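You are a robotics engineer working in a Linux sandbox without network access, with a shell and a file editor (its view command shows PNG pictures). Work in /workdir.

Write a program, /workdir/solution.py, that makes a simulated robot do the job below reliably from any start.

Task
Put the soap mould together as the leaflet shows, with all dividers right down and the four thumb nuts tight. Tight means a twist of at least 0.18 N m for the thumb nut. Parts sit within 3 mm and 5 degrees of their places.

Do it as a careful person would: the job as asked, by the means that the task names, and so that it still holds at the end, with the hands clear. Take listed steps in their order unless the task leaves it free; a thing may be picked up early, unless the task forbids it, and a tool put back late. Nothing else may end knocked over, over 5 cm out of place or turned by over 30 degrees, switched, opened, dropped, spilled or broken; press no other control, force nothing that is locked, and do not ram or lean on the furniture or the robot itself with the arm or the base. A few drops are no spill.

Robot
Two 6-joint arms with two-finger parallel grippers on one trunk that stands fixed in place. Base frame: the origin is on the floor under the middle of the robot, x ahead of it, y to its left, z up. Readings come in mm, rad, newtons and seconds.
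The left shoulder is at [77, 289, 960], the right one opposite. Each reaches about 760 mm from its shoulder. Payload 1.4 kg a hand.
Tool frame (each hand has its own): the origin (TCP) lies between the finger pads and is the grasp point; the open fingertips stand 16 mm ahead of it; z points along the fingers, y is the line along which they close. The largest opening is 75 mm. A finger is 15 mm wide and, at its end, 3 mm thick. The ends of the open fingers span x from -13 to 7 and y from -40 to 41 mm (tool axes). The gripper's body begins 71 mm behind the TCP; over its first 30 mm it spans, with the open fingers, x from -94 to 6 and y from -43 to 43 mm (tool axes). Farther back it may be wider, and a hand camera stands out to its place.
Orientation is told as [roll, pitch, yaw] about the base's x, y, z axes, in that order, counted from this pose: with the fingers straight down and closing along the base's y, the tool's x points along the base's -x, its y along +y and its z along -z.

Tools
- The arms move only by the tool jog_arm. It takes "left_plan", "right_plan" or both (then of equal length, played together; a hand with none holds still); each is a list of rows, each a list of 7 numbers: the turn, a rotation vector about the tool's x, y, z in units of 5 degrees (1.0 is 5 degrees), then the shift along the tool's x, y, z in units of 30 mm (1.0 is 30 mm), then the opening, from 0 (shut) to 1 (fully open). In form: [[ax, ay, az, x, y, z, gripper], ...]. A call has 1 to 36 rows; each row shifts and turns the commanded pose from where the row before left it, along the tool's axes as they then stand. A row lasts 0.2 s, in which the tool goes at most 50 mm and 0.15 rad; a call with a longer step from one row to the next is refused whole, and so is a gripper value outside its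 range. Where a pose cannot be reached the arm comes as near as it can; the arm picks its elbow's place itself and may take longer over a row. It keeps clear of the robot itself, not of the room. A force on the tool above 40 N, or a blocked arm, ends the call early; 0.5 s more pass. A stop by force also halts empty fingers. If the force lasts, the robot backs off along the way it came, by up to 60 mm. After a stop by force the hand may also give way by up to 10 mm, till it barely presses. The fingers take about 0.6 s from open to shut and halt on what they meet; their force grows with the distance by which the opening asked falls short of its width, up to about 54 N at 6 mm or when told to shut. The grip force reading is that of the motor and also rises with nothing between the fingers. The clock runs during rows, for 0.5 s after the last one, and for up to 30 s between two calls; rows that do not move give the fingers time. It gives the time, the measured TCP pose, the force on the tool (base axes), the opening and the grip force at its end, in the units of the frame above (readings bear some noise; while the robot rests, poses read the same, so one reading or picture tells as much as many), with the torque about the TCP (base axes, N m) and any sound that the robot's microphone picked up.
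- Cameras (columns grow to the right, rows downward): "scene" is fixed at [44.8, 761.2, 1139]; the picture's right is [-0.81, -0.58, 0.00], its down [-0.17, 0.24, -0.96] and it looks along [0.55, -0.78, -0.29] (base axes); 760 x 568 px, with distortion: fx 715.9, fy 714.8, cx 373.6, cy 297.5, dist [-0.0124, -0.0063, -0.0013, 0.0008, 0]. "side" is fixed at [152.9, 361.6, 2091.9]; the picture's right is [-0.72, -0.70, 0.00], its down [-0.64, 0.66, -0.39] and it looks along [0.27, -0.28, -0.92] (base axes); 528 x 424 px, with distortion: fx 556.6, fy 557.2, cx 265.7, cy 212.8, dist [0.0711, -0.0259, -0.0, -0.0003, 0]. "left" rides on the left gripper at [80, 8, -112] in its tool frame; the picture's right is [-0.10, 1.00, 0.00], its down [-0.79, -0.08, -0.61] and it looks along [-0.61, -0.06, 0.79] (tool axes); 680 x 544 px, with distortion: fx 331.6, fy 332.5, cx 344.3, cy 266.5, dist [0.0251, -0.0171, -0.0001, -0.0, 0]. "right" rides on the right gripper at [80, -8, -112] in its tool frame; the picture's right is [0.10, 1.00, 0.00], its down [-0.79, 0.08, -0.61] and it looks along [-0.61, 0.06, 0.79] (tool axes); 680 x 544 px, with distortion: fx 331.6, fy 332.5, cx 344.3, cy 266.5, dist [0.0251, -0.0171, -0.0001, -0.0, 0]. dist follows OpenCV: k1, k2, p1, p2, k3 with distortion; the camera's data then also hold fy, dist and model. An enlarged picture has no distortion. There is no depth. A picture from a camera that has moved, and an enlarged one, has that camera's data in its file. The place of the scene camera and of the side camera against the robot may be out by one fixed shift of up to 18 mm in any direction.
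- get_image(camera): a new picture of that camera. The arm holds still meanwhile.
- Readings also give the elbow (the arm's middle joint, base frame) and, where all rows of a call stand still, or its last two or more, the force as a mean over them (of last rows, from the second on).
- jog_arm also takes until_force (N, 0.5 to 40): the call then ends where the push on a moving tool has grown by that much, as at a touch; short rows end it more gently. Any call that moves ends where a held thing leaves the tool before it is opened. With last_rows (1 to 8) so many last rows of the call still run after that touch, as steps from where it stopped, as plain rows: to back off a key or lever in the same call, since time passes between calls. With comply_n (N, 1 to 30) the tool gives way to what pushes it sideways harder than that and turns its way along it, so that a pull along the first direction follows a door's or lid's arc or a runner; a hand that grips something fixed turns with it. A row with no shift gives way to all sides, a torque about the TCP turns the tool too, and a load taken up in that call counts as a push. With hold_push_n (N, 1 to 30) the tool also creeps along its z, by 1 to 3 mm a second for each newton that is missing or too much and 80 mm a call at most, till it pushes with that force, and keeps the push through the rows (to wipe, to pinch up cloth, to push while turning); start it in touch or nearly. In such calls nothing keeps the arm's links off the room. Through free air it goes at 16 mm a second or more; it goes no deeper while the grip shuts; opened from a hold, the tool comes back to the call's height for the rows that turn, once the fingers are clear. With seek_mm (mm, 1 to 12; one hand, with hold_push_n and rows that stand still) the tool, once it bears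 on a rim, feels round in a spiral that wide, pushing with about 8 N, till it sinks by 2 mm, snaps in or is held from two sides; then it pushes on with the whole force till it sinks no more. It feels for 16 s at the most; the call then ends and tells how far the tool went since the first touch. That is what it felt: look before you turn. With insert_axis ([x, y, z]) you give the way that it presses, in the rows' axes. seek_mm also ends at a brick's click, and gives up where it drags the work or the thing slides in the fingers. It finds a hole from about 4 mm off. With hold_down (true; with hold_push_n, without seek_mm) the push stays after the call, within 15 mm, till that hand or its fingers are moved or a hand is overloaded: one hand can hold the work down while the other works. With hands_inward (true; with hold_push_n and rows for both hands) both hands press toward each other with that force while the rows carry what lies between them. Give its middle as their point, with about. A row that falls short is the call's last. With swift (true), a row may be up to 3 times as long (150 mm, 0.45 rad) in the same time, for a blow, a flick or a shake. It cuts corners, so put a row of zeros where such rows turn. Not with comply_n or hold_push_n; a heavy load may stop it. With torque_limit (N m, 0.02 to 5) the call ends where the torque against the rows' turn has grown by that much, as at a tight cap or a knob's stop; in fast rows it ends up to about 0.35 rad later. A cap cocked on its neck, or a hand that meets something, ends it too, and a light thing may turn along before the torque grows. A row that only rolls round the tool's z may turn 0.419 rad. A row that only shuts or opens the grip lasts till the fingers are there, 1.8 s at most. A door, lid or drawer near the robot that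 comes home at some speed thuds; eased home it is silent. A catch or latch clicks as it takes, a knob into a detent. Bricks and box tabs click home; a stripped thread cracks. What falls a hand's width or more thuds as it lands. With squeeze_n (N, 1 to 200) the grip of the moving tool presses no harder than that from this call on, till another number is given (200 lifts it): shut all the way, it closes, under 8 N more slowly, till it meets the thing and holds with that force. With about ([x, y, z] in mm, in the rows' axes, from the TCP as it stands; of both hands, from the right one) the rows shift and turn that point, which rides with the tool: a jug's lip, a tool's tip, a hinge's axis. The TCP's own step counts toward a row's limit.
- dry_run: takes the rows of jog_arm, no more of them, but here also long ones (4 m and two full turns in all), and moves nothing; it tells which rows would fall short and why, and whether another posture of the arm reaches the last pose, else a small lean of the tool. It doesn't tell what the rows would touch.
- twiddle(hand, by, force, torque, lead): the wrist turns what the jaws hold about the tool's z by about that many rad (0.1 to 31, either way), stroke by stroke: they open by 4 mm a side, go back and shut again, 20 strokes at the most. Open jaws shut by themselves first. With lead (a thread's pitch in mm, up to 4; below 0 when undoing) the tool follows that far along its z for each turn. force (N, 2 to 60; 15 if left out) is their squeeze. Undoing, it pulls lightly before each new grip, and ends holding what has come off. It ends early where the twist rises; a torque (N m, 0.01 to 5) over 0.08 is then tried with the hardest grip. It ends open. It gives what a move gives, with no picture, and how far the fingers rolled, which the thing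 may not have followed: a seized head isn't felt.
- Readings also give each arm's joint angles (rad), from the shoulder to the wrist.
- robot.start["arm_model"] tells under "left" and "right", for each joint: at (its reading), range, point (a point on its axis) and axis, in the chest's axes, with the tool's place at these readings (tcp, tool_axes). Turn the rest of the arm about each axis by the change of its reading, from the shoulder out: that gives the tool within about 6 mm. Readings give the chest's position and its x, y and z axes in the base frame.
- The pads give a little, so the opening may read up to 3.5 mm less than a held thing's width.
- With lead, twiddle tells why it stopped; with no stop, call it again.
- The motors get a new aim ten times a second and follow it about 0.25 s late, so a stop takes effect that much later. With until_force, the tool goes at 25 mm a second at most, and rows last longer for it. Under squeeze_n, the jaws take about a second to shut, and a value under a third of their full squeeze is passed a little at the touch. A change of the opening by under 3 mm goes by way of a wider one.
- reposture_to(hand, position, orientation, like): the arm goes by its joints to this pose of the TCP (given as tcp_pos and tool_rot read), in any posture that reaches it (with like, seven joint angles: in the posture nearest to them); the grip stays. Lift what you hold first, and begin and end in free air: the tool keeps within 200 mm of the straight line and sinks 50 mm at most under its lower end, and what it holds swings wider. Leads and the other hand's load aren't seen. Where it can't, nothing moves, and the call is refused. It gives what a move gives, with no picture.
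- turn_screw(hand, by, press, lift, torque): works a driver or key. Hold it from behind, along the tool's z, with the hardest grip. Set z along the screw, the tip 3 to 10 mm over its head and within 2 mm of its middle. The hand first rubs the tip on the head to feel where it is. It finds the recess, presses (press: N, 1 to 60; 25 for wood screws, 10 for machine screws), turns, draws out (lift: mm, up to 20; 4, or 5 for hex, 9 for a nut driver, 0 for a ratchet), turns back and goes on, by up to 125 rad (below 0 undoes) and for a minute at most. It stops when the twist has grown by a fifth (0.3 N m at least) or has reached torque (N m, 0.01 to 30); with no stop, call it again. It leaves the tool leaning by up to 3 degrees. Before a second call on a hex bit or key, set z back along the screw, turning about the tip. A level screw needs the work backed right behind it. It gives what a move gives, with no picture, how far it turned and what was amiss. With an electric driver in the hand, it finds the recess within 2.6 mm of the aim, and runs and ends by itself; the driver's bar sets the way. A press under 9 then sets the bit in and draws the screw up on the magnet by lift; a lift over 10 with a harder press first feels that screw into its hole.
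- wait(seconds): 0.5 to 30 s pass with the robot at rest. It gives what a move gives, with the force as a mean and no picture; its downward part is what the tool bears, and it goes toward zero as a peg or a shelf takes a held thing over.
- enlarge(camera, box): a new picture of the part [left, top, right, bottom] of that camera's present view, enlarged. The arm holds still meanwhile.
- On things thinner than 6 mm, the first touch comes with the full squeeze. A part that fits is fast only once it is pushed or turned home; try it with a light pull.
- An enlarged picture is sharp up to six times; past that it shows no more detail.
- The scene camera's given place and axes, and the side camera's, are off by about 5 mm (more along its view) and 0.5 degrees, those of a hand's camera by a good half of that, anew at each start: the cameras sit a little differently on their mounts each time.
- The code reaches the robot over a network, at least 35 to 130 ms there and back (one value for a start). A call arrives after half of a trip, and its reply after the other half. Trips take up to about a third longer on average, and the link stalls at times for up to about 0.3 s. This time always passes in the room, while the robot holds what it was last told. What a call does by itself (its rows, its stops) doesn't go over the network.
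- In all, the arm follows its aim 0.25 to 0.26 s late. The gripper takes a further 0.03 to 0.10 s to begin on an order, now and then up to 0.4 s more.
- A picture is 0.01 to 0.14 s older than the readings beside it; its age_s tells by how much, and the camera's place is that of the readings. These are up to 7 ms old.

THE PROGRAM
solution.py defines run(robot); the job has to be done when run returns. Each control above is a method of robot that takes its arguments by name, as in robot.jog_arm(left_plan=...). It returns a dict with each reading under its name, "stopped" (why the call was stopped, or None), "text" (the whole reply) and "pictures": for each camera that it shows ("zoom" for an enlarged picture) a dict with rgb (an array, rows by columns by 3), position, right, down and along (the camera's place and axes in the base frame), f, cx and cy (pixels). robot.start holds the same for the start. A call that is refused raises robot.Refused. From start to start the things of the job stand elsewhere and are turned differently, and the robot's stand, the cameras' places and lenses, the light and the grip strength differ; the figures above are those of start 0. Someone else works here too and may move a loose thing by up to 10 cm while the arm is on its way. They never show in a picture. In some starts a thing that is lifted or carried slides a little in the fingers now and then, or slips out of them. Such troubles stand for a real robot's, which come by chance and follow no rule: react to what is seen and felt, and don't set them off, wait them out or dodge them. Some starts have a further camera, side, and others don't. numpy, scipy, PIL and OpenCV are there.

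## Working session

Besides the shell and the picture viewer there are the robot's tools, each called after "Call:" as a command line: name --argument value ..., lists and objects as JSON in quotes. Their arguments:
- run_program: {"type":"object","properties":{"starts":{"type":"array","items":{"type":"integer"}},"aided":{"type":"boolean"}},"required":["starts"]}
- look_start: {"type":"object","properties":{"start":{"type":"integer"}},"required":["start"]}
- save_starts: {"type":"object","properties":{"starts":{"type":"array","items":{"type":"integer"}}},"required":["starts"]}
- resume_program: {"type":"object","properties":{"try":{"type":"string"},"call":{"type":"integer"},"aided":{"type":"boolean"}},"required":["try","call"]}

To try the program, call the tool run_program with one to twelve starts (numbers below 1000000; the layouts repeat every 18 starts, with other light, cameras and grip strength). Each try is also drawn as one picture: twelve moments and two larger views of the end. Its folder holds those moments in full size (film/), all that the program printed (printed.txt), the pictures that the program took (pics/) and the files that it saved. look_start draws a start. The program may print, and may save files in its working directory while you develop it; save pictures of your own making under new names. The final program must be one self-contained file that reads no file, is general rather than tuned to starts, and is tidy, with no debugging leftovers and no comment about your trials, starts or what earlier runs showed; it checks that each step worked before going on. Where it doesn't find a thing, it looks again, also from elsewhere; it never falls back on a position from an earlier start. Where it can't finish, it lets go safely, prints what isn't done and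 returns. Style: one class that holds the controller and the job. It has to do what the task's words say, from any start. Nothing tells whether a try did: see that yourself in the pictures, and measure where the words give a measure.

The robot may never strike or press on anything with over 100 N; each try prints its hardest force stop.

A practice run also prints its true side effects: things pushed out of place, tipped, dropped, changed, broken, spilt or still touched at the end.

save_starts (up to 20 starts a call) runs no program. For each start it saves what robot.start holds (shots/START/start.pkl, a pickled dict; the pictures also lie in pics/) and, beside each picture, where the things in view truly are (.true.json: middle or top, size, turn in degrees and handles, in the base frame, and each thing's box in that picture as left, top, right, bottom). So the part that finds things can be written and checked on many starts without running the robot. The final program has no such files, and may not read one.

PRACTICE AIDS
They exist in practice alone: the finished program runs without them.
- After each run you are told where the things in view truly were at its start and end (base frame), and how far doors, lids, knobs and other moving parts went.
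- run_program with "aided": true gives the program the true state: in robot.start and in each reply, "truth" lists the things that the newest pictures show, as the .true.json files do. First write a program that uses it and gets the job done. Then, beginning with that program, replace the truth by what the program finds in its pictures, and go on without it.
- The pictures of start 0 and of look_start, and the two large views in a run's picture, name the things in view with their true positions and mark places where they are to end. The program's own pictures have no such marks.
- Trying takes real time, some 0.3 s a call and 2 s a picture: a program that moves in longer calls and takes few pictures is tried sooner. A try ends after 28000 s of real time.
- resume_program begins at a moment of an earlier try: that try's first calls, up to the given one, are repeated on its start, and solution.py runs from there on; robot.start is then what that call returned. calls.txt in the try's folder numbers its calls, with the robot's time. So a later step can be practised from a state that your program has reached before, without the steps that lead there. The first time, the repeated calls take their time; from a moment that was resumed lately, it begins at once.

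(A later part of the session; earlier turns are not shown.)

```bash
cd /workdir && cat src/10_geometry.py
```

```text
"""Puts the soap mould together with two soft arms and their hand cameras.

One Kalman filter holds the errors of both arms and the poses of all parts. Every picture
refines it by fitting the parts' known edges, so that the hands can be placed relative to the
parts far better than their readings allow. Lengths are in mm and angles in rad.
"""
import itertools

import cv2
import numpy as np
from scipy.linalg import block_diag
from scipy.spatial import ConvexHull
from scipy.spatial.transform import Rotation

X, Y, Z = np.eye(3)
PIVOT = np.array([450.0, 0.0, 780.0])  # small motions are written as twists about this point


class Record:
    """A plain bundle of named values."""

    def __init__(self, **values):
        vars(self).update(values)


# ---------------------------------------------------------------------------- rigid motions

def turn(axis, angle):
    x, y, z = axis
    cross = np.array([[0, -z, y], [z, 0, -x], [-y, x, 0]])
    return np.eye(3) + np.sin(angle) * cross + (1 - np.cos(angle)) * cross @ cross


def frame(position=(0, 0, 0), rotation=np.eye(3)):
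    pose = np.eye(4)
    pose[:3, :3], pose[:3, 3] = rotation, position
    return pose


def inverse(pose):
    return frame(-pose[:3, :3].T @ pose[:3, 3], pose[:3, :3].T)


def carry(pose, points):
    return np.asarray(points) @ pose[:3, :3].T + pose[:3, 3]


def shifted(pose, by):
    return frame(pose[:3, 3] + by, pose[:3, :3])


def stepped(pose, step):
    """The pose after a shift and a turn, both given in its own axes."""
    return pose @ frame(step[:3], Rotation.from_rotvec(step[3:]).as_matrix())


def step_between(start, end):
    change = inverse(start) @ end
    return np.r_[change[:3, 3], Rotation.from_matrix(change[:3, :3]).as_rotvec()]


def twist_of_step(pose):
    """The matrix that turns a small step in the pose's own axes into a twist."""
    rotation = pose[:3, :3]
    lever = np.cross(pose[:3, 3] - PIVOT, rotation.T).T
    return np.block([[rotation, lever], [np.zeros((3, 3)), rotation]])


def unit(vectors):
    return vectors / (np.linalg.norm(vectors, axis=-1, keepdims=True) + 1e-12)


def heading(pose):
    return np.arctan2(pose[1, 0], pose[0, 0])


def wrapped(angle, period=2 * np.pi):
    return (angle + period / 2) % period - period / 2


# ---------------------------------------------------------------------------- the arms

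DOWN = np.diag([-1.0, 1.0, -1.0])  # the tool's axes at roll = pitch = yaw = 0
WRIST_TO_TCP = np.array([44.0, 0.0, 166.3])
UPPER_ARM, FOREARM, WRIST = 264.0, np.array([245.0, 0.0, 60.0]), 74.0
JOINTS = [0, 1, 3, 4, 5, 6]  # the readings that belong to moving joints
LOWEST = np.array([-2.58, -1.535, 0.42, -1.535, 0.035, -2.059])
HIGHEST = np.array([3.0, 2.059, 3.05, 1.535, 3.106, 2.059])
LINK_MASSES = np.array([1.47, 0.98, 0.47, 0.4, 0.9])
STIFFNESS = np.array([80, 80, 80, 10, 10, 10]) * 1000.0  # N mm per rad
LAG = np.array([[8, 23, 11, 13, 13, 14], [-8, -31, -21, -14, -13, -14]]) / 1000  # forth, back
WOBBLE = np.array([1.0, 1.2, 1.5, 2.0, 2.0, 2.0]) / 1000
OPENING = 75.0


def tool_pose(position, roll_pitch_yaw):
    return frame(position, Rotation.from_euler('xyz', roll_pitch_yaw).as_matrix() @ DOWN)


def chain(side, q):
    """The tool's pose and each joint's point and axis; side is 1 on the left, -1 on the right."""
    swing = turn(Z, -side * q[0])
    pitched = swing @ turn(Y, q[1] + q[2] + q[3] - np.pi)
    rolled = pitched @ turn(X, side * (q[4] - np.pi / 2))
    root = np.array([60.0, 300.0 * side, 960.0])
    shoulder = root + 20 * swing[:, 0]
    elbow = shoulder + swing @ turn(Y, q[1]) @ (UPPER_ARM * Z)
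    wrist = elbow + swing @ turn(Y, q[1] + q[2] - np.pi / 2) @ FOREARM
    hand = wrist - WRIST * pitched[:, 2]
    rotation = rolled @ turn(Z, side * q[5]) @ DOWN
    points = np.array([root, shoulder, elbow, wrist, hand, hand])
    axes = np.array([-side * Z, *[swing[:, 1]] * 3, side * pitched[:, 0], side * rolled[:, 2]])
    return frame(hand + rotation @ WRIST_TO_TCP, rotation), points, axes


def joints_for(side, pose):
    """The joint angles that give the pose, or None where the arm is too short."""
    hand = pose[:3, 3] - pose[:3, :3] @ WRIST_TO_TCP - [60, 300 * side, 960]
    swing = np.arctan2(hand[1], hand[0])
    rest = turn(Z, -swing) @ pose[:3, :3] @ DOWN
    pitch, roll = np.arctan2(rest[0, 2], rest[2, 2]), np.arcsin(np.clip(-rest[1, 2], -1, 1))
    out = np.hypot(hand[0], hand[1]) - 20 + WRIST * np.sin(pitch)
    up = hand[2] + WRIST * np.cos(pitch)
    span, forearm = np.hypot(out, up), np.linalg.norm(FOREARM)
    if not 150 < span < UPPER_ARM + forearm:
        return None
    bend = np.arccos((span ** 2 - UPPER_ARM ** 2 - forearm ** 2) / (2 * UPPER_ARM * forearm))
    shoulder = np.arctan2(out, up) - np.arctan2(forearm * np.sin(bend),
                                                UPPER_ARM + forearm * np.cos(bend))
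    elbow = bend + np.arctan2(FOREARM[2], FOREARM[0])
    return np.array([-side * swing, shoulder, elbow, pitch + np.pi - shoulder - elbow,
                     side * roll + np.pi / 2, side * np.arctan2(rest[1, 0], rest[1, 1])])


def jacobian(points, axes, about):
    return np.vstack([np.cross(axes, about - points).T, axes.T])


def gravity_torques(pose, points, axes):
    centres = np.vstack([(points[1:4] + points[2:5]) / 2, points[4], carry(pose, [-44, 0, -100])])
    weights = -9.81e-3 * LINK_MASSES[:, None] * Z
    return np.array([0.0] + [axes[j] @ np.cross(centres[j - 1:] - points[j], weights[j - 1:]).sum(0)
                             for j in range(1, 6)])


def corners(low, high):
    return np.array(list(itertools.product(*zip(low, high))), float)


def finger_piece(*levels):
    return np.array([(x, y, z) for z, back, thickness in levels
                     for x in (back, 7) for y in (0, thickness)], float)


# Convex pieces in the tool's axes; a finger's y counts outward from its pad.
FINGER = [finger_piece((16, -8, 3), (0, -17, 5)), finger_piece((0, -17, 5), (-30, -46, 16)),
          finger_piece((-30, -46, 16), (-58, -94, 24), (-71, -94, 24))]
PALM = corners((-94, -48, -101), (7, 48, -66))
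MOTOR = corners((-80, -32, -250), (-10, 32, -101))
CAMERA = corners((64, -26, -150), (116, 26, -106))
FINGER_PLANES, BODY_PLANES = ([np.unique(ConvexHull(piece).equations.round(6), axis=0) for piece in group]
                              for group in (FINGER, (PALM, MOTOR, CAMERA)))


def distance(points, pieces):
    """About how far the nearest of the points is from convex pieces given by their planes."""
    return min((points @ planes[:, :3].T + planes[:, 3]).max(1).min(initial=999) for planes in pieces)


def box_distance(points, boxes):
    return np.maximum(boxes[:, :1] - points, points - boxes[:, 1:]).max(2).min(initial=999)


def between(start, end, share):
    """The pose that lies this share of the straight way from start to end."""
    return stepped(start, share * step_between(start, end))


def eased(count):
    """Shares of a way that begin and end gently."""
    return (1 - np.cos(np.linspace(0, np.pi, int(np.ceil(count)) + 2)[1:])) / 2


# ---------------------------------------------------------------------------- the kit

TABLE, BOARD, PLATE = 740.0, 746.0, 15.5  # heights of table and board, thickness of the base
STUDS = np.array([(121, 82), (-121, 82), (-121, -82), (121, -82)], float)
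STUD_TOP, WALL_TOP, DIVIDER_TOP = 49.5, 40.0, 56.0  # above the base
PEGS = [(along + a * spacing, across + b * (thickness / 2 + 5.5))
        for along, across, spacing, thickness in [(-295, -20, 82, 5), (-295, 40, 82, 12),
                                                  (-295, 100, 82, 12), (-240, -100, 42.5, 5),
                                                  (240, -100, 42.5, 5)]
        for a in (-1, 1) for b in (-1, 1)]
WEIGHTS = {'end': 1.0, 'side': 0.55, 'long divider': 0.6, 'short divider': 0.3, 'nut': 0.15}  # N

# In the board's axes (x to the right, y away from the robot): the leaflet's easel and the wall.
LEAFLET = np.array([(x, 155 + 0.72 * z, z) for x in range(-235, 226, 10) for z in range(0, 271, 10)])
WALL = 570.0

# Mean and spread of (log brightness, log red/green, log blue/green) against the board's colour.
COLOURS = {
    'board': ((-0.08, 0, 0), (0.24, 0.028, 0.035)),
    'table': ((0.3, 0.08, -0.01), (0.22, 0.025, 0.03)),
    'white': ((0.45, 0.04, 0.05), (0.24, 0.03, 0.04)),
    'pine': ((-0.1, 0.28, -0.31), (0.32, 0.05, 0.08)),
    'brown': ((-0.7, 0.41, -0.33), (0.28, 0.07, 0.11)),
    'teal': ((0.05, -0.26, 0.05), (0.28, 0.07, 0.04)),
    'black': ((-1.05, 0.13, -0.07), (0.35, 0.05, 0.06)),
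    'brass': ((-0.4, 0.22, -0.75), (0.35, 0.08, 0.2))}
CLASSES = list(COLOURS)


def prism_edges(outline, low, high, bevel, axes=np.eye(3)):
    """Edges as (start, end, one face's normal, the other's, bevel) of an extruded outline."""
    outline = np.c_[outline, np.zeros(len(outline))]
    normals = unit(np.cross(np.roll(outline, -1, 0) - outline, Z))
    edges = []
    for i, (start, end) in enumerate(zip(outline, np.roll(outline, -1, 0))):
        edges.append((start + high * Z, end + high * Z, normals[i], Z))
        edges.append((start + low * Z, end + low * Z, normals[i], -Z))
        if np.cross(normals[i - 1], normals[i])[2] > 0:
            edges.append((start + low * Z, start + high * Z, normals[i - 1], normals[i]))
    return [(*(axes @ vector for vector in edge), bevel) for edge in edges]


def mark_edges(outline, height, way=1):
    """The edges of a patch (or, running clockwise, of a hole) in a face that looks up or down."""
    outline = np.c_[outline, np.full(len(outline), height)]
    return [(start, end, way * Z, way * Z, 0) for start, end in zip(outline, np.roll(outline, -1, 0))]


def circle(radius, centre=(0, 0), count=16):
    angles = np.arange(count) * 2 * np.pi / count
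    return centre + radius * (1 + 3.3 / count ** 2) * np.c_[np.cos(angles), np.sin(angles)]


def oblong(length, width, notches=()):
    """The outline of a rectangle with notches (place, width, depth) in its +y side."""
    a, b = length / 2, width / 2
    outline = [(-a, -b), (a, -b), (a, b)]
    for x, gap, depth in sorted(notches, reverse=True):
        outline += [(x + gap / 2, b), (x + gap / 2, b - depth), (x - gap / 2, b - depth),
                    (x - gap / 2, b)]
    return np.array(outline + [(-a, b)])


def box_skin(low, high, spacing):
    """Points all over the surface of a box."""
    steps = [np.linspace(a, b, int(np.ceil((b - a) / spacing)) + 1) for a, b in zip(low, high)]
    grid = np.stack(np.meshgrid(*steps), -1).reshape(-1, 3)
    return grid[((grid == low) | (grid == high)).any(1)]


def make_shape(painted, boxes, bounds):
    """A part's model: samples along its coloured edges, boxes that fill it and a box around it."""
    rows = []
    for colour, edges in painted:
        for start, end, first, second, bevel in edges:
            length = np.linalg.norm(end - start)
            count = int(np.clip(round(length / 3), 1, 70))
            spread = ((np.arange(count) + 0.5) / count - 0.5) * max(0.3, 1 - 2 / length)
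            centres = (start + end) / 2 + spread[:, None] * (end - start)
            centres -= bevel * (first + second) / (1 + first @ second)
            same = np.r_[unit(end - start), first, second, bevel, CLASSES.index(colour)]
            rows.append(np.c_[centres, np.tile(same, (count, 1))])
    rows, bounds = np.vstack(rows), np.array(bounds, float)
    facing = (rows[:, 6:9] * rows[:, 9:12]).sum(1)
    return Record(colour=painted[0][0], centres=rows[:, :3], along=rows[:, 3:6], first=rows[:, 6:9],
                  second=rows[:, 9:12], bevel=rows[:, 12], colours=rows[:, 13].astype(int),
                  mark=facing > 0.999, sharp=facing < 0.5, boxes=np.array(boxes, float),
                  bounds=bounds, size=bounds[1] - bounds[0], corners=corners(*bounds),
                  skin=box_skin(*bounds, 5))


def bar_shape(colour, length, width, depth, notches, bevel, axes=np.eye(3), holes=()):
    a, b, c = length / 2, width / 2, depth / 2
    cuts = [-a] + [x + way * gap / 2 for x, gap, _ in sorted(notches) for way in (-1, 1)] + [a]
    boxes = [((-a, -b, -c), (a, b - notches[0][2], c))]
    boxes += [((start, -b, -c), (end, b, c)) for start, end in zip(cuts[::2], cuts[1::2])]
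    turned = np.sort(np.array([((-a, -b, -c), (a, b, c)), *boxes]) @ axes.T, 1)
    edges = prism_edges(oblong(length, width, notches), -c, c, bevel, axes)
    for x, way in itertools.product(holes, (1, -1)):
        edges += mark_edges(circle(3.8, (x, 0), 8)[::-1], way * c, way)
    return make_shape([(colour, edges)], turned[1:], turned[0])


def kit_shapes():
    """Bars have x along them, z upward and their grooves in the +y face."""
    plate, board = ((-140, -100, -PLATE), (140, 100, 0)), ((-430, -140, -6), (430, 140, 0))
    studs = [((x - 3, y - 3, 0), (x + 3, y + 3, STUD_TOP)) for x, y in STUDS]
    pegs = [((x - 6, y - 5, 0), (x + 6, y + 5, 18)) for x, y in PEGS]
    knob = [((-a, -b, -3.7), (a, b, 8.5)) for a, b in ((11.8, 4.5), (8.9, 8.9), (4.5, 11.8))]
    shapes = {
        'board': make_shape([('board', prism_edges(oblong(860, 280), -6, 0, 1))], [board, *pegs], board),
        'base': make_shape([('pine', prism_edges(oblong(280, 200), -PLATE, 0, 1.3)),
                            ('white', mark_edges(oblong(218, 107.4), 0))], [plate, *studs], plate),
        'end': bar_shape('brown', 190, 22, 40, [(-60.4, 12.9, 6), (0, 6, 6), (60.4, 12.9, 6)], 0.9,
                         holes=(-82, 82)),
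        'side': bar_shape('pine', 231, 11.8, 40, [(-37.5, 6, 5), (37.5, 6, 5)], 0.7),
        'long divider': bar_shape('white', 231, 56, 5, [(-37.5, 6, 28), (37.5, 6, 28)], 0.6,
                                  turn(X, np.pi / 2)),
        'short divider': bar_shape('teal', 118, 56, 5, [(0, 6.1, 28.5)], 0.6, turn(X, -np.pi / 2)),
        'nut': make_shape([('black', prism_edges(circle(12.75, count=20), -3.7, 8.5, 0)
                            + mark_edges(circle(3.15, count=8)[::-1], 8.5)),
                           ('brass', prism_edges(circle(8), -8.5, -3.7, 0))],
                          [*knob, ((-6, -6, -8.5), (6, 6, 0))], ((-13, -13, -8.5), (13, 13, 8.5)))}
    for name in ('board', 'base'):
        shapes[name].skin = np.vstack([box_skin(*box, 6) for box in shapes[name].boxes[1:]])
    nut = shapes['nut']
    nut.corners = np.vstack([np.c_[circle(radius, count=10), np.full(10, height)]
                             for radius, height in ((12.5, 8.5), (12.5, -3.7), (7.8, -8.5))])
    nut.skin = np.vstack([nut.corners, 8.5 * Z])
    return shapes


SHAPES = kit_shapes()

# The leaflet's order, with each part's places on the base.
PLACES = {
    'end': [frame((121 * way, 0, 20), turn(Z, way * np.pi / 2)) for way in (1, -1)],
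    'side': [frame((0, -60.4, 20)), frame((0, 60.4, 20), turn(Z, np.pi))],
    'long divider': [frame((0, 0, 28))],
    'short divider': [frame((37.5 * way, 0, 28), turn(Z, np.pi / 2)) for way in (1, -1)],
    'nut': [frame((x, y, WALL_TOP + 8.5)) for x, y in STUDS]}
SEARCH_ORDER = ['short divider', 'long divider', 'side', 'end', 'nut']

SYMMETRIES = {kind: [frame(rotation=turn(axis, 2 * np.pi * k / count)) for k in range(count)]
              for kind, axis, count in [('end', Y, 2), ('side', Y, 2), ('long divider', Z, 2),
                                        ('short divider', Z, 2), ('nut', Z, 18)]}

# Joint readings, alike for both arms, from which the hands look over the table.
OUTLOOKS = [joints_for(1, tool_pose(position, np.radians(angles))) for position, angles in [
    ((330, 130, 1040), (0, -15, -15)), ((370, 110, 970), (-15, -12, 25)),
    ((420, 370, 1020), (0, -20, 10)), ((290, 360, 1000), (0, 5, 35)),
    ((380, 190, 960), (0, -5, -60)), ((400, 250, 990), (-12, -12, 50))]]
PARKED = joints_for(1, tool_pose((300, 330, 1000), np.radians((0, -10, 0))))


def holds_of(kind):
    """The ways to hold a part, as the tool's pose in the part's axes, the best first."""
    size, holds = SHAPES[kind].size, []
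    if kind == 'nut':
        for about, lean in itertools.product(SYMMETRIES[kind], np.radians(np.arange(-70, 71, 10))):
            tool = about @ frame(2.5 * Z, turn(Y, lean) @ DOWN) @ frame(-9.5 * Z)
            holds.append(Record(T=tool, width=25, cost=4 * abs(lean), lean=lean))
        return sorted(holds, key=lambda hold: hold.cost)
    places = {'end': (0, 18, 36, 80), 'side': (0, 18, 56, 76, 98), 'long divider': (0, 18, 58, 80),
              'short divider': (0, 26, 34)}[kind]
    for quarter, along, half, lean, depth in itertools.product(
            range(4), {way * x for x in places for way in (1, -1)}, (0, 1),
            np.radians(np.arange(-48, 49, 12)), (14, 8, 3)):
        width, height = size[[1 + quarter % 2, 2 - quarter % 2]]
        if depth < height / 2 + 1:
            pad = frame((along, 0, height / 2 - depth), turn(Y, lean) @ turn(Z, half * np.pi) @ DOWN)
            tool = frame(rotation=turn(X, quarter * np.pi / 2)) @ pad @ frame(-8 * Z)
            cost = abs(along) / 40 + 1.5 * abs(lean) + (14 - depth) ** 2 / 80
            holds.append(Record(T=tool, width=width, cost=cost, lean=lean))
    return sorted(holds, key=lambda hold: hold.cost)


HOLDS = {kind: holds_of(kind) for kind in PLACES}


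# ---------------------------------------------------------------------------- pictures

CELL, PLAN_CORNER, PLAN_CELLS = 2.5, np.array([200.0, -640.0]), (272, 512)  # the table from above


def colour_features(rgb):
    logs = np.log(np.asarray(rgb, np.float32) + 4)
    return np.stack([logs.mean(-1), logs[..., 0] - logs[..., 1], logs[..., 2] - logs[..., 1]], -1)


def likeness(features, classes, shade=1.0):
    """How well colour features suit the given classes, from 0 to 1; shade excuses darkness."""
    means, spreads = np.array(list(COLOURS.values()), np.float32).transpose(1, 0, 2)
    misses = (features - means[classes]) / spreads[classes]
    misses[misses[..., 0] < 0] /= np.float32([shade, shade ** 0.5, shade ** 0.5])
    return np.exp(-0.2 * np.square(misses).sum(-1))


def pixels(view, camera_points):
    depth = np.maximum(camera_points[..., 2:], 1)
    return camera_points[..., :2] / depth * view.focal + view.centre


def sample(image, places, border=cv2.BORDER_REPLICATE):
    """The image's values at a 2-D array of pixel places."""
    return cv2.remap(image, places.astype(np.float32), None, cv2.INTER_LINEAR, borderMode=border)


def contour(shape, eye):
    """A shape's edge points as seen from eye, their outward normals and which of them show."""
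    sight = unit(eye - shape.centres)
    first, second = (sight * shape.first).sum(1), (sight * shape.second).sum(1)
    middle, outward = unit(shape.first + shape.second), unit(np.cross(shape.along, sight))
    outward *= np.where((outward * middle).sum(1) < 0, -1, 1)[:, None]
    outward[shape.mark] = np.cross(shape.along[shape.mark], Z)
    outline = (first > 0) != (second > 0)
    crease = (first > 0.12) & (second > 0.12) & (shape.mark | shape.sharp)
    points = shape.centres + shape.bevel[:, None] * np.where(outline[:, None], outward, middle)
    return points, outward, outline, crease


def hidden(points, eye, solids):
    """Which of the points lie behind one of the solids, each given as (pose, boxes)."""
    behind = np.zeros(len(points), bool)
    for pose, boxes in solids:
        back = inverse(pose)
        local = carry(back, points).astype(np.float32)
        slowness = 1 / (unit(carry(back, eye) - local) + 1e-7).astype(np.float32)
        near = (boxes[:, :1].astype(np.float32) + 0.3 - local) * slowness
        far = (boxes[:, 1:].astype(np.float32) - 0.3 - local) * slowness
        enter, leave = np.minimum(near, far).max(2), np.maximum(near, far).min(2)
        behind |= ((enter < leave) & (leave > 0.5)).any(0)
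    return behind



def footprint(length, width, angle, radius):
    """A rectangle's share of each cell of a square patch of the plan."""
    x, y = np.mgrid[-radius:radius + 1, -radius:radius + 1] * CELL
    along, across = x * np.cos(angle) + y * np.sin(angle), y * np.cos(angle) - x * np.sin(angle)
    inside = np.minimum(length / 2 - abs(along), width / 2 - abs(across))
    return np.clip(inside / CELL + 0.5, 0, 1).astype(np.float32)


def correlate(plan, weights):
    return cv2.filter2D(plan, -1, weights / weights.sum(), borderType=cv2.BORDER_CONSTANT)


def peaks(scores, angles, count, apart):
    """The best (score, x, y, angle) of a stack of plans, no two of them close together."""
    best, which, found = scores.max(0), scores.argmax(0), []
    for _ in range(count):
        cell = np.unravel_index(best.argmax(), best.shape)
        angle = angles[which[cell]]
        found.append((best[cell], *(PLAN_CORNER + CELL * np.array(cell)), angle))
        near = cv2.boxPoints((tuple(map(float, cell[::-1])), (apart[1] / CELL, apart[0] / CELL),
                              -np.degrees(angle)))
        cv2.fillConvexPoly(best, near.round().astype(np.int32), -1)
    return found
```

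```bash
cd /workdir && cat src/20_state.py src/30_vision.py
```

```text
class Setback(Exception):
    """A step that did not go as planned."""


class MouldAssembler:
    """The controller and the job."""

    def __init__(self, robot):
        self.robot = robot
        self.cov = np.zeros((0, 0))
        self.nodes, self.parts, self.views = [], [], []
        self.left, self.right = self.arms = [self.new_arm('left', 1), self.new_arm('right', -1)]
        self.read(robot.start)
        for arm in self.arms:
            arm.aim = arm.q
        self.ground = self.new_node('table', None, frame(PIVOT), [40, 40, 0.3, 5e-4, 5e-4, 0.1])
        self.board, self.base = self.new_part('board'), self.new_part('base')
        self.kit = [self.new_part(kind) for kind, places in PLACES.items() for _ in places]

    # ------------------------------------------------------------------------ the estimate

    def new_node(self, name, parent, pose, spread, **more):
        """Adds something to the filter whose pose is kept relative to its parent."""
        at = slice(len(self.cov), len(self.cov) + len(spread))
        self.cov = block_diag(self.cov, np.diag(np.square(spread)))
        self.nodes.append(Record(at=at, name=name, parent=parent, T=pose, **more))
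        return self.nodes[-1]

    def new_arm(self, name, side):
        """An arm's errors: per joint an offset, sag, play and a passing wobble, and one shift."""
        start = self.robot.start
        tool = tool_pose(start[name + '_tcp_pos'], start[name + '_tool_rot'])
        spread = np.r_[[0.02] * 3, [0.05] * 3, [0.001, 0.003, 0.004, 0.004, 0.003, 0.001],
                       [0.002] * 6, WOBBLE, [10] * 3]
        arm = self.new_node(name, None, tool, spread, side=side, errors=np.zeros(27), q=None,
                            aim=None, opening=OPENING, slack=np.zeros(6), lag=LAG.copy(),
                            holding=None, anchored=False, tint=np.array([4.9, 0, -0.1]))
        arm.errors[7:10] = 0.001, 0.004, 0.004
        picture = start['pictures'][name]
        axes = np.array([picture['right'], picture['down'], picture['along']]).T
        mount = inverse(tool) @ frame(picture['position'], Rotation.from_matrix(axes).as_matrix())
        arm.camera = self.new_node(name + ' camera', arm, mount, [2] * 3 + [0.005] * 3,
                                   focal=picture['f'], frame=np.array(picture['rgb'].shape[1::-1]),
                                   centre=np.array([picture['cx'], picture['cy']]))
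        return arm

    def new_part(self, kind):
        self.parts.append(self.new_node(kind, self.ground, frame(), np.ones(6), shape=SHAPES[kind],
                                        known=False, place=None, done=False))
        return self.parts[-1]

    def read(self, reply):
        """Takes over the readings of a reply."""
        self.reply = reply
        for arm in self.arms:
            q = np.array(reply[arm.name + '_joint angles'])[JOINTS]
            tool = tool_pose(reply[arm.name + '_tcp_pos'], reply[arm.name + '_tool_rot'])
            pose, points, axes = chain(arm.side, q)
            weights = np.r_[[7.0] * 3, [1000.0] * 3]
            rows = weights[:, None] * jacobian(points, axes, pose[:3, 3])
            miss = weights * (step_between(pose, tool).reshape(2, 3) @ pose[:3, :3].T).ravel()
            q += np.linalg.solve(rows.T @ rows + np.eye(6) / 0.0015 ** 2, rows.T @ miss)
            if arm.q is not None:
                arm.slack = np.clip(arm.slack + (q - arm.q) / 0.003, -1, 1)
                self.age_wobble(arm, np.linalg.norm(q - arm.q))
            arm.q, arm.width = q, reply[arm.name + '_gripper_width']
            self.refresh(arm)

    def age_wobble(self, arm, travel):
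        keep = np.exp(-travel / 0.5)
        at = np.arange(18, 24) + arm.at.start
        arm.errors[18:24] *= keep
        self.cov[at] *= keep
        self.cov[:, at] *= keep
        self.cov[at, at] += (1 - keep ** 2) * WOBBLE ** 2

    def bend(self, arm, q, slack):
        """The matrix that turns an arm's errors into what its joints truly are off by."""
        torques = gravity_torques(*chain(arm.side, q))
        return np.hstack([np.eye(6), np.diag(torques), np.diag(slack), np.eye(6), np.zeros((6, 3))])

    def refresh(self, arm):
        bend = self.bend(arm, arm.q, arm.slack)
        arm.true_q = arm.q + bend @ arm.errors
        pose, points, axes = chain(arm.side, arm.true_q)
        shift = arm.errors[24:]
        arm.T, arm.links = shifted(pose, shift), points + shift
        arm.twist = jacobian(arm.links, axes, PIVOT) @ bend
        arm.twist[:3, 24:] = np.eye(3)

    def pose(self, node):
        return np.eye(4) if node is None else self.pose(node.parent) @ node.T

    def twist(self, node):
        """How the node's pose changes with the filter's state."""
        if node is None:
            return np.zeros((6, len(self.cov)))
        result = self.twist(node.parent)
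        if node.at is not None:
            result[:, node.at] += node.twist if node in self.arms else twist_of_step(self.pose(node))
        return result

    def attach(self, node, parent):
        """Lets the node ride with another parent from now on."""
        pose = self.pose(node)
        change = np.eye(len(self.cov))
        change[node.at] = np.linalg.solve(twist_of_step(pose), self.twist(node) - self.twist(parent))
        self.cov = change @ self.cov @ change.T
        node.parent, node.T = parent, inverse(self.pose(parent)) @ pose

    def put(self, node, parent, pose, spread):
        """Forgets all about the node and starts over from this pose."""
        self.cov[node.at] = 0
        self.cov[:, node.at] = 0
        node.parent, node.T = parent, inverse(self.pose(parent)) @ pose
        self.loosen(node, spread)

    def loosen(self, node, spread):
        self.cov[node.at, node.at] += np.diag(np.square(spread))

    def snapshot(self):
        return self.cov.copy(), [(node, node.errors if node in self.arms else node.T)
                                 for node in self.nodes]

    def restore(self, snapshot, change=None):
        """Returns to a snapshot, with its state changed by the given vector."""
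        self.cov = snapshot[0].copy()
        change = np.zeros(len(self.cov)) if change is None else change
        for node, value in snapshot[1]:
            if node in self.arms:
                node.errors = value + change[node.at]
                self.refresh(node)
            else:
                node.T = stepped(value, change[node.at])

    def impose(self, node, reference, wanted, spread):
        """Tells the filter that the node lies at this pose on the reference, within the spread."""
        pose = self.pose(node)
        rows = np.linalg.solve(twist_of_step(pose), self.twist(node) - self.twist(reference))
        gain = self.cov @ rows.T @ np.linalg.inv(rows @ self.cov @ rows.T + np.diag(np.square(spread)))
        self.restore(self.snapshot(), gain @ step_between(pose, self.pose(reference) @ wanted))
        self.cov -= gain @ rows @ self.cov

    def relative(self, node, reference):
        return inverse(self.pose(reference)) @ self.pose(node)

    # ------------------------------------------------------------------------ seeing

    def photograph(self, arm, points=None):
        """A picture by the hand's camera, enlarged to the given points."""
        camera = arm.camera
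        middle, half = camera.frame / 2, camera.frame / 2
        if points is not None:
            spots = pixels(camera, carry(inverse(self.pose(camera)), points))
            low, high = np.clip([spots.min(0) - 22, spots.max(0) + 22], 0, camera.frame)
            half = half * np.clip(((high - low) / camera.frame).max(), 0.25, 1)
            middle = np.clip((low + high) / 2, half, camera.frame - half)
        box = [int(round(edge)) for edge in (*(middle - half), *(middle + half))]
        picture = self.robot.enlarge(camera=arm.name, box=box)['pictures']['zoom']
        return self.new_view(arm, picture)

    def new_view(self, arm, picture):
        rgb = np.ascontiguousarray(picture['rgb'], np.uint8)
        view = Record(node=arm.camera, arm=arm, focal=picture['f'], tint=arm.tint, rgb=rgb,
                      centre=np.array([picture['cx'], picture['cy']]), chances=None,
                      smooth=cv2.GaussianBlur(rgb.astype(np.float32), (0, 0), 0.8))
        view.blocked = np.zeros(rgb.shape[:2], np.uint8)
        for each in self.arms:
            pieces = [carry(each.T, piece) for piece in self.hand_pieces(each.width, each is not arm)]
            if each is not arm:
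                ball = corners((-38, -38, -38), (38, 38, 38))
                pieces += [np.vstack([ball + a, ball + b])
                           for a, b in zip(each.links[1:4], each.links[2:5])]
            self.paint(view.blocked, view, pieces)
        rim = 2 * int(view.focal / 90) + 1
        view.blocked = cv2.dilate(view.blocked, np.ones((rim, rim), np.uint8))
        return view

    @staticmethod
    def hand_pieces(width, whole=True):
        fingers = [(piece + width / 2 * Y) * [1, way, 1] for piece in FINGER for way in (1, -1)]
        return fingers + [PALM] + [MOTOR, CAMERA] * whole

    def paint(self, mask, view, pieces):
        """Marks where convex pieces lie in a view."""
        to_camera = inverse(self.pose(view.node))
        for piece in pieces:
            points = carry(to_camera, piece)
            if points[:, 2].min() > 10:
                cv2.fillConvexPoly(mask, cv2.convexHull(pixels(view, points).astype(np.int32)), 1)

    def in_sight(self, view, points, solids):
        """The indices of the points that the view shows, and all points' pixels."""
        camera = self.pose(view.node)
        local = carry(inverse(camera), points)
        spots = pixels(view, local)
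        limit = np.array(view.blocked.shape[::-1]) - 5
        shown = np.flatnonzero((local[:, 2] > 20) & np.all((spots > 4) & (spots < limit), 1))
        shown = shown[view.blocked[spots[shown, 1].astype(int), spots[shown, 0].astype(int)] == 0]
        if len(shown):
            shown = shown[~hidden(points[shown], camera[:3, 3], solids)]
        return shown, spots

    def solids(self, *more):
        parts = [part for part in self.parts if part.known or part in more]
        return [(self.pose(part), part.shape.boxes) for part in parts]

    def edges_in(self, view, part, solids):
        """The part's edge samples that the view should show."""
        shape, pose, camera = part.shape, self.pose(part), self.pose(view.node)
        points, outward, outline, crease = contour(shape, carry(inverse(pose), camera[:3, 3]))
        index = np.flatnonzero(outline | crease)
        index = index[self.in_sight(view, carry(pose, points[index]), solids)[0]]
        if len(index) < 4:
            return None
        to_camera = inverse(camera) @ pose
        spots, ahead, outside = (pixels(view, carry(to_camera, points[index] + 0.1 * offset))
                                 for offset in (0, shape.along[index], outward[index]))
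        tangents = unit(ahead - spots)
        normals = tangents[:, ::-1] * [1, -1]
        normals *= np.where(((outside - spots) * normals).sum(1) < 0, -1, 1)[:, None]
        bold = (outline | shape.mark)[index]
        underside = np.minimum(shape.first @ pose[2, :3], shape.second @ pose[2, :3])[index] < -0.7
        return Record(view=view, part=part, points=points[index], spots=spots, tangents=tangents,
                      normals=normals, colours=shape.colours[index], bold=bold,
                      trust=np.where(bold & ~underside, 1, 0.3))

    def misfit(self, edges, lines):
        """How far (px) the samples lie from the given lines, and its slope against a twist."""
        camera = self.pose(edges.view.node)
        world = carry(self.pose(edges.part), edges.points)
        local = carry(inverse(camera), world)
        slope = np.c_[edges.normals, -(edges.normals * local[:, :2]).sum(1) / local[:, 2]]
        slope = slope * (edges.view.focal / local[:, 2:]) @ camera[:3, :3].T
        miss = lines - (pixels(edges.view, local) * edges.normals).sum(1)
        return miss, np.c_[slope, np.cross(world - PIVOT, slope)]

    def doubt(self, edges):
        """How far (px) the filter expects the samples to be off."""
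        rows = self.misfit(edges, 0)[1] @ (self.twist(edges.part) - self.twist(edges.view.node))
        return np.sqrt(np.percentile((rows @ self.cov * rows).sum(1), 75))

    @staticmethod
    def trace(edges, width):
        """Looks across each sample for the picture's likeliest edge within about width px."""
        span = int(2.3 * width) + 4
        across = np.arange(-span, span + 1)[None, :, None] * edges.normals[:, None]
        profile = sum(sample(edges.view.smooth, (edges.spots + way * edges.tangents)[:, None] + across)
                      for way in (-1.5, 0, 1.5)) / 3
        slope = (profile[:, 2:] - profile[:, :-2]) / 2
        slope *= 130 / (profile[:, 1:-1].mean(2, keepdims=True) + 40)
        strength = np.sqrt(slope.mean(2) ** 2 + 6 * slope.var(2))
        alike = likeness(colour_features(profile) - edges.view.tint, edges.colours[:, None], 2)
        inside, outside = alike[:, :-4], alike[:, 4:]
        before, here, after = strength[:, :-2], strength[:, 1:-1], strength[:, 2:]
        offsets = np.arange(-span + 2, span - 1)
        merit = np.sqrt(np.minimum(here, 25)) * np.exp(-0.5 * (offsets / width) ** 2)
        merit *= (0.1 + inside * (1 - 0.7 * outside * edges.bold[:, None]))
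        merit *= (here >= before) & (here > after) & (here > 1.3)
        best = np.arange(len(merit)), merit.argmax(1)
        curve = np.minimum(before[best] - 2 * here[best] + after[best], -1e-6)
        edges.offsets = offsets[best[1]] + np.clip(0.5 * (before[best] - after[best]) / curve, -1, 1)
        edges.lines = (edges.spots * edges.normals).sum(1) + edges.offsets
        edges.strength = np.minimum(1, here[best] / 7) * (merit[best] > 0)
        edges.alike = inside[best]
        edges.weights = edges.strength * edges.trust * np.minimum(1, 0.25 + 2 * edges.alike)
        edges.width = width

    def fit(self, views, parts, narrowing=0.6):
        """Refines the whole estimate by the parts' edges in the views; returns those edges."""
        start, total = self.snapshot(), np.zeros(len(self.cov))
        pairs = [(view, part, None) for view in views for part in parts]
        while True:
            solids, found = self.solids(*parts), []
            for view, part, width in pairs:
                edges = self.edges_in(view, part, solids)
                if edges is not None:
                    width = width or np.clip(2 * self.doubt(edges), 2.5, 24)
                    self.trace(edges, width)
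                    edges.chain = self.twist(part) - self.twist(view.node)
                    found.append(edges)
            for _ in range(2):
                information, pull = np.zeros_like(self.cov), np.zeros(len(total))
                for edges in found:
                    miss, slope = self.misfit(edges, edges.lines)
                    scale = 0.55 * edges.width
                    weights = edges.weights / (1 + (miss / scale) ** 2) ** 2 / (2.2 * scale) ** 2
                    information += edges.chain.T @ (slope.T * weights @ slope) @ edges.chain
                    pull += edges.chain.T @ (slope.T @ (weights * miss))
                spread = np.linalg.solve(np.eye(len(total)) + self.cov @ information, self.cov)
                total = spread @ (pull + information @ total)
                self.restore(start, total)
            if all(edges.width <= 1.2 for edges in found):
                break
            pairs = [(edges.view, edges.part, max(1.2, narrowing * edges.width)) for edges in found]
        self.cov = (spread + spread.T) / 2
        return found

    def agreement(self, found, part):
        """The share of the part's edges that the pictures confirm, and their number of samples."""
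        confirmed = count = 0
        for edges in found:
            if edges.part is part:
                miss = self.misfit(edges, edges.lines)[0] / (0.8 + edges.view.focal / 700)
                marks = np.exp(-0.5 * miss ** 2) * np.minimum(1, 2.5 * edges.strength)
                confirmed += edges.trust @ (marks * np.minimum(1, 0.3 + 4 * edges.alike))
                count += edges.trust.sum()
        return float(confirmed / max(count, 1)), int(count)

    def note_tint(self, view):
        """Takes the board's colour in the view as the reference for all other colours."""
        if self.board.known:
            grid = carry(self.pose(self.board), np.mgrid[-420:421:12, -130:131:12, 0:1].reshape(3, -1).T)
        else:
            grid = np.mgrid[-80:61:8, -300:301:8, 0:1].reshape(3, -1).T - PLATE * Z
            grid = grid + self.pose(self.base)[:3, 3]
        shown, spots = self.in_sight(view, grid, self.solids())
        if len(shown) > 40:
            features = colour_features(sample(view.smooth, spots[None, shown]))[0]
            features = features[np.all(abs(features - view.tint) < (0.7, 0.15, 0.15), 1)]
            if len(features) > 0.4 * len(shown):
                view.tint = view.arm.tint = np.median(features, 0)
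                view.chances = None

    def keep(self, view):
        """Gives a view its own place in the filter, so that it can be searched later."""
        view.node = self.new_node('view', view.node, frame(), np.zeros(6))
        self.attach(view.node, self.ground)
        return view

    def drop_views(self):
        kept = [node for node in self.nodes if node.name != 'view']
        self.nodes, self.cov = kept, self.cov[:kept[-1].at.stop, :kept[-1].at.stop]
```

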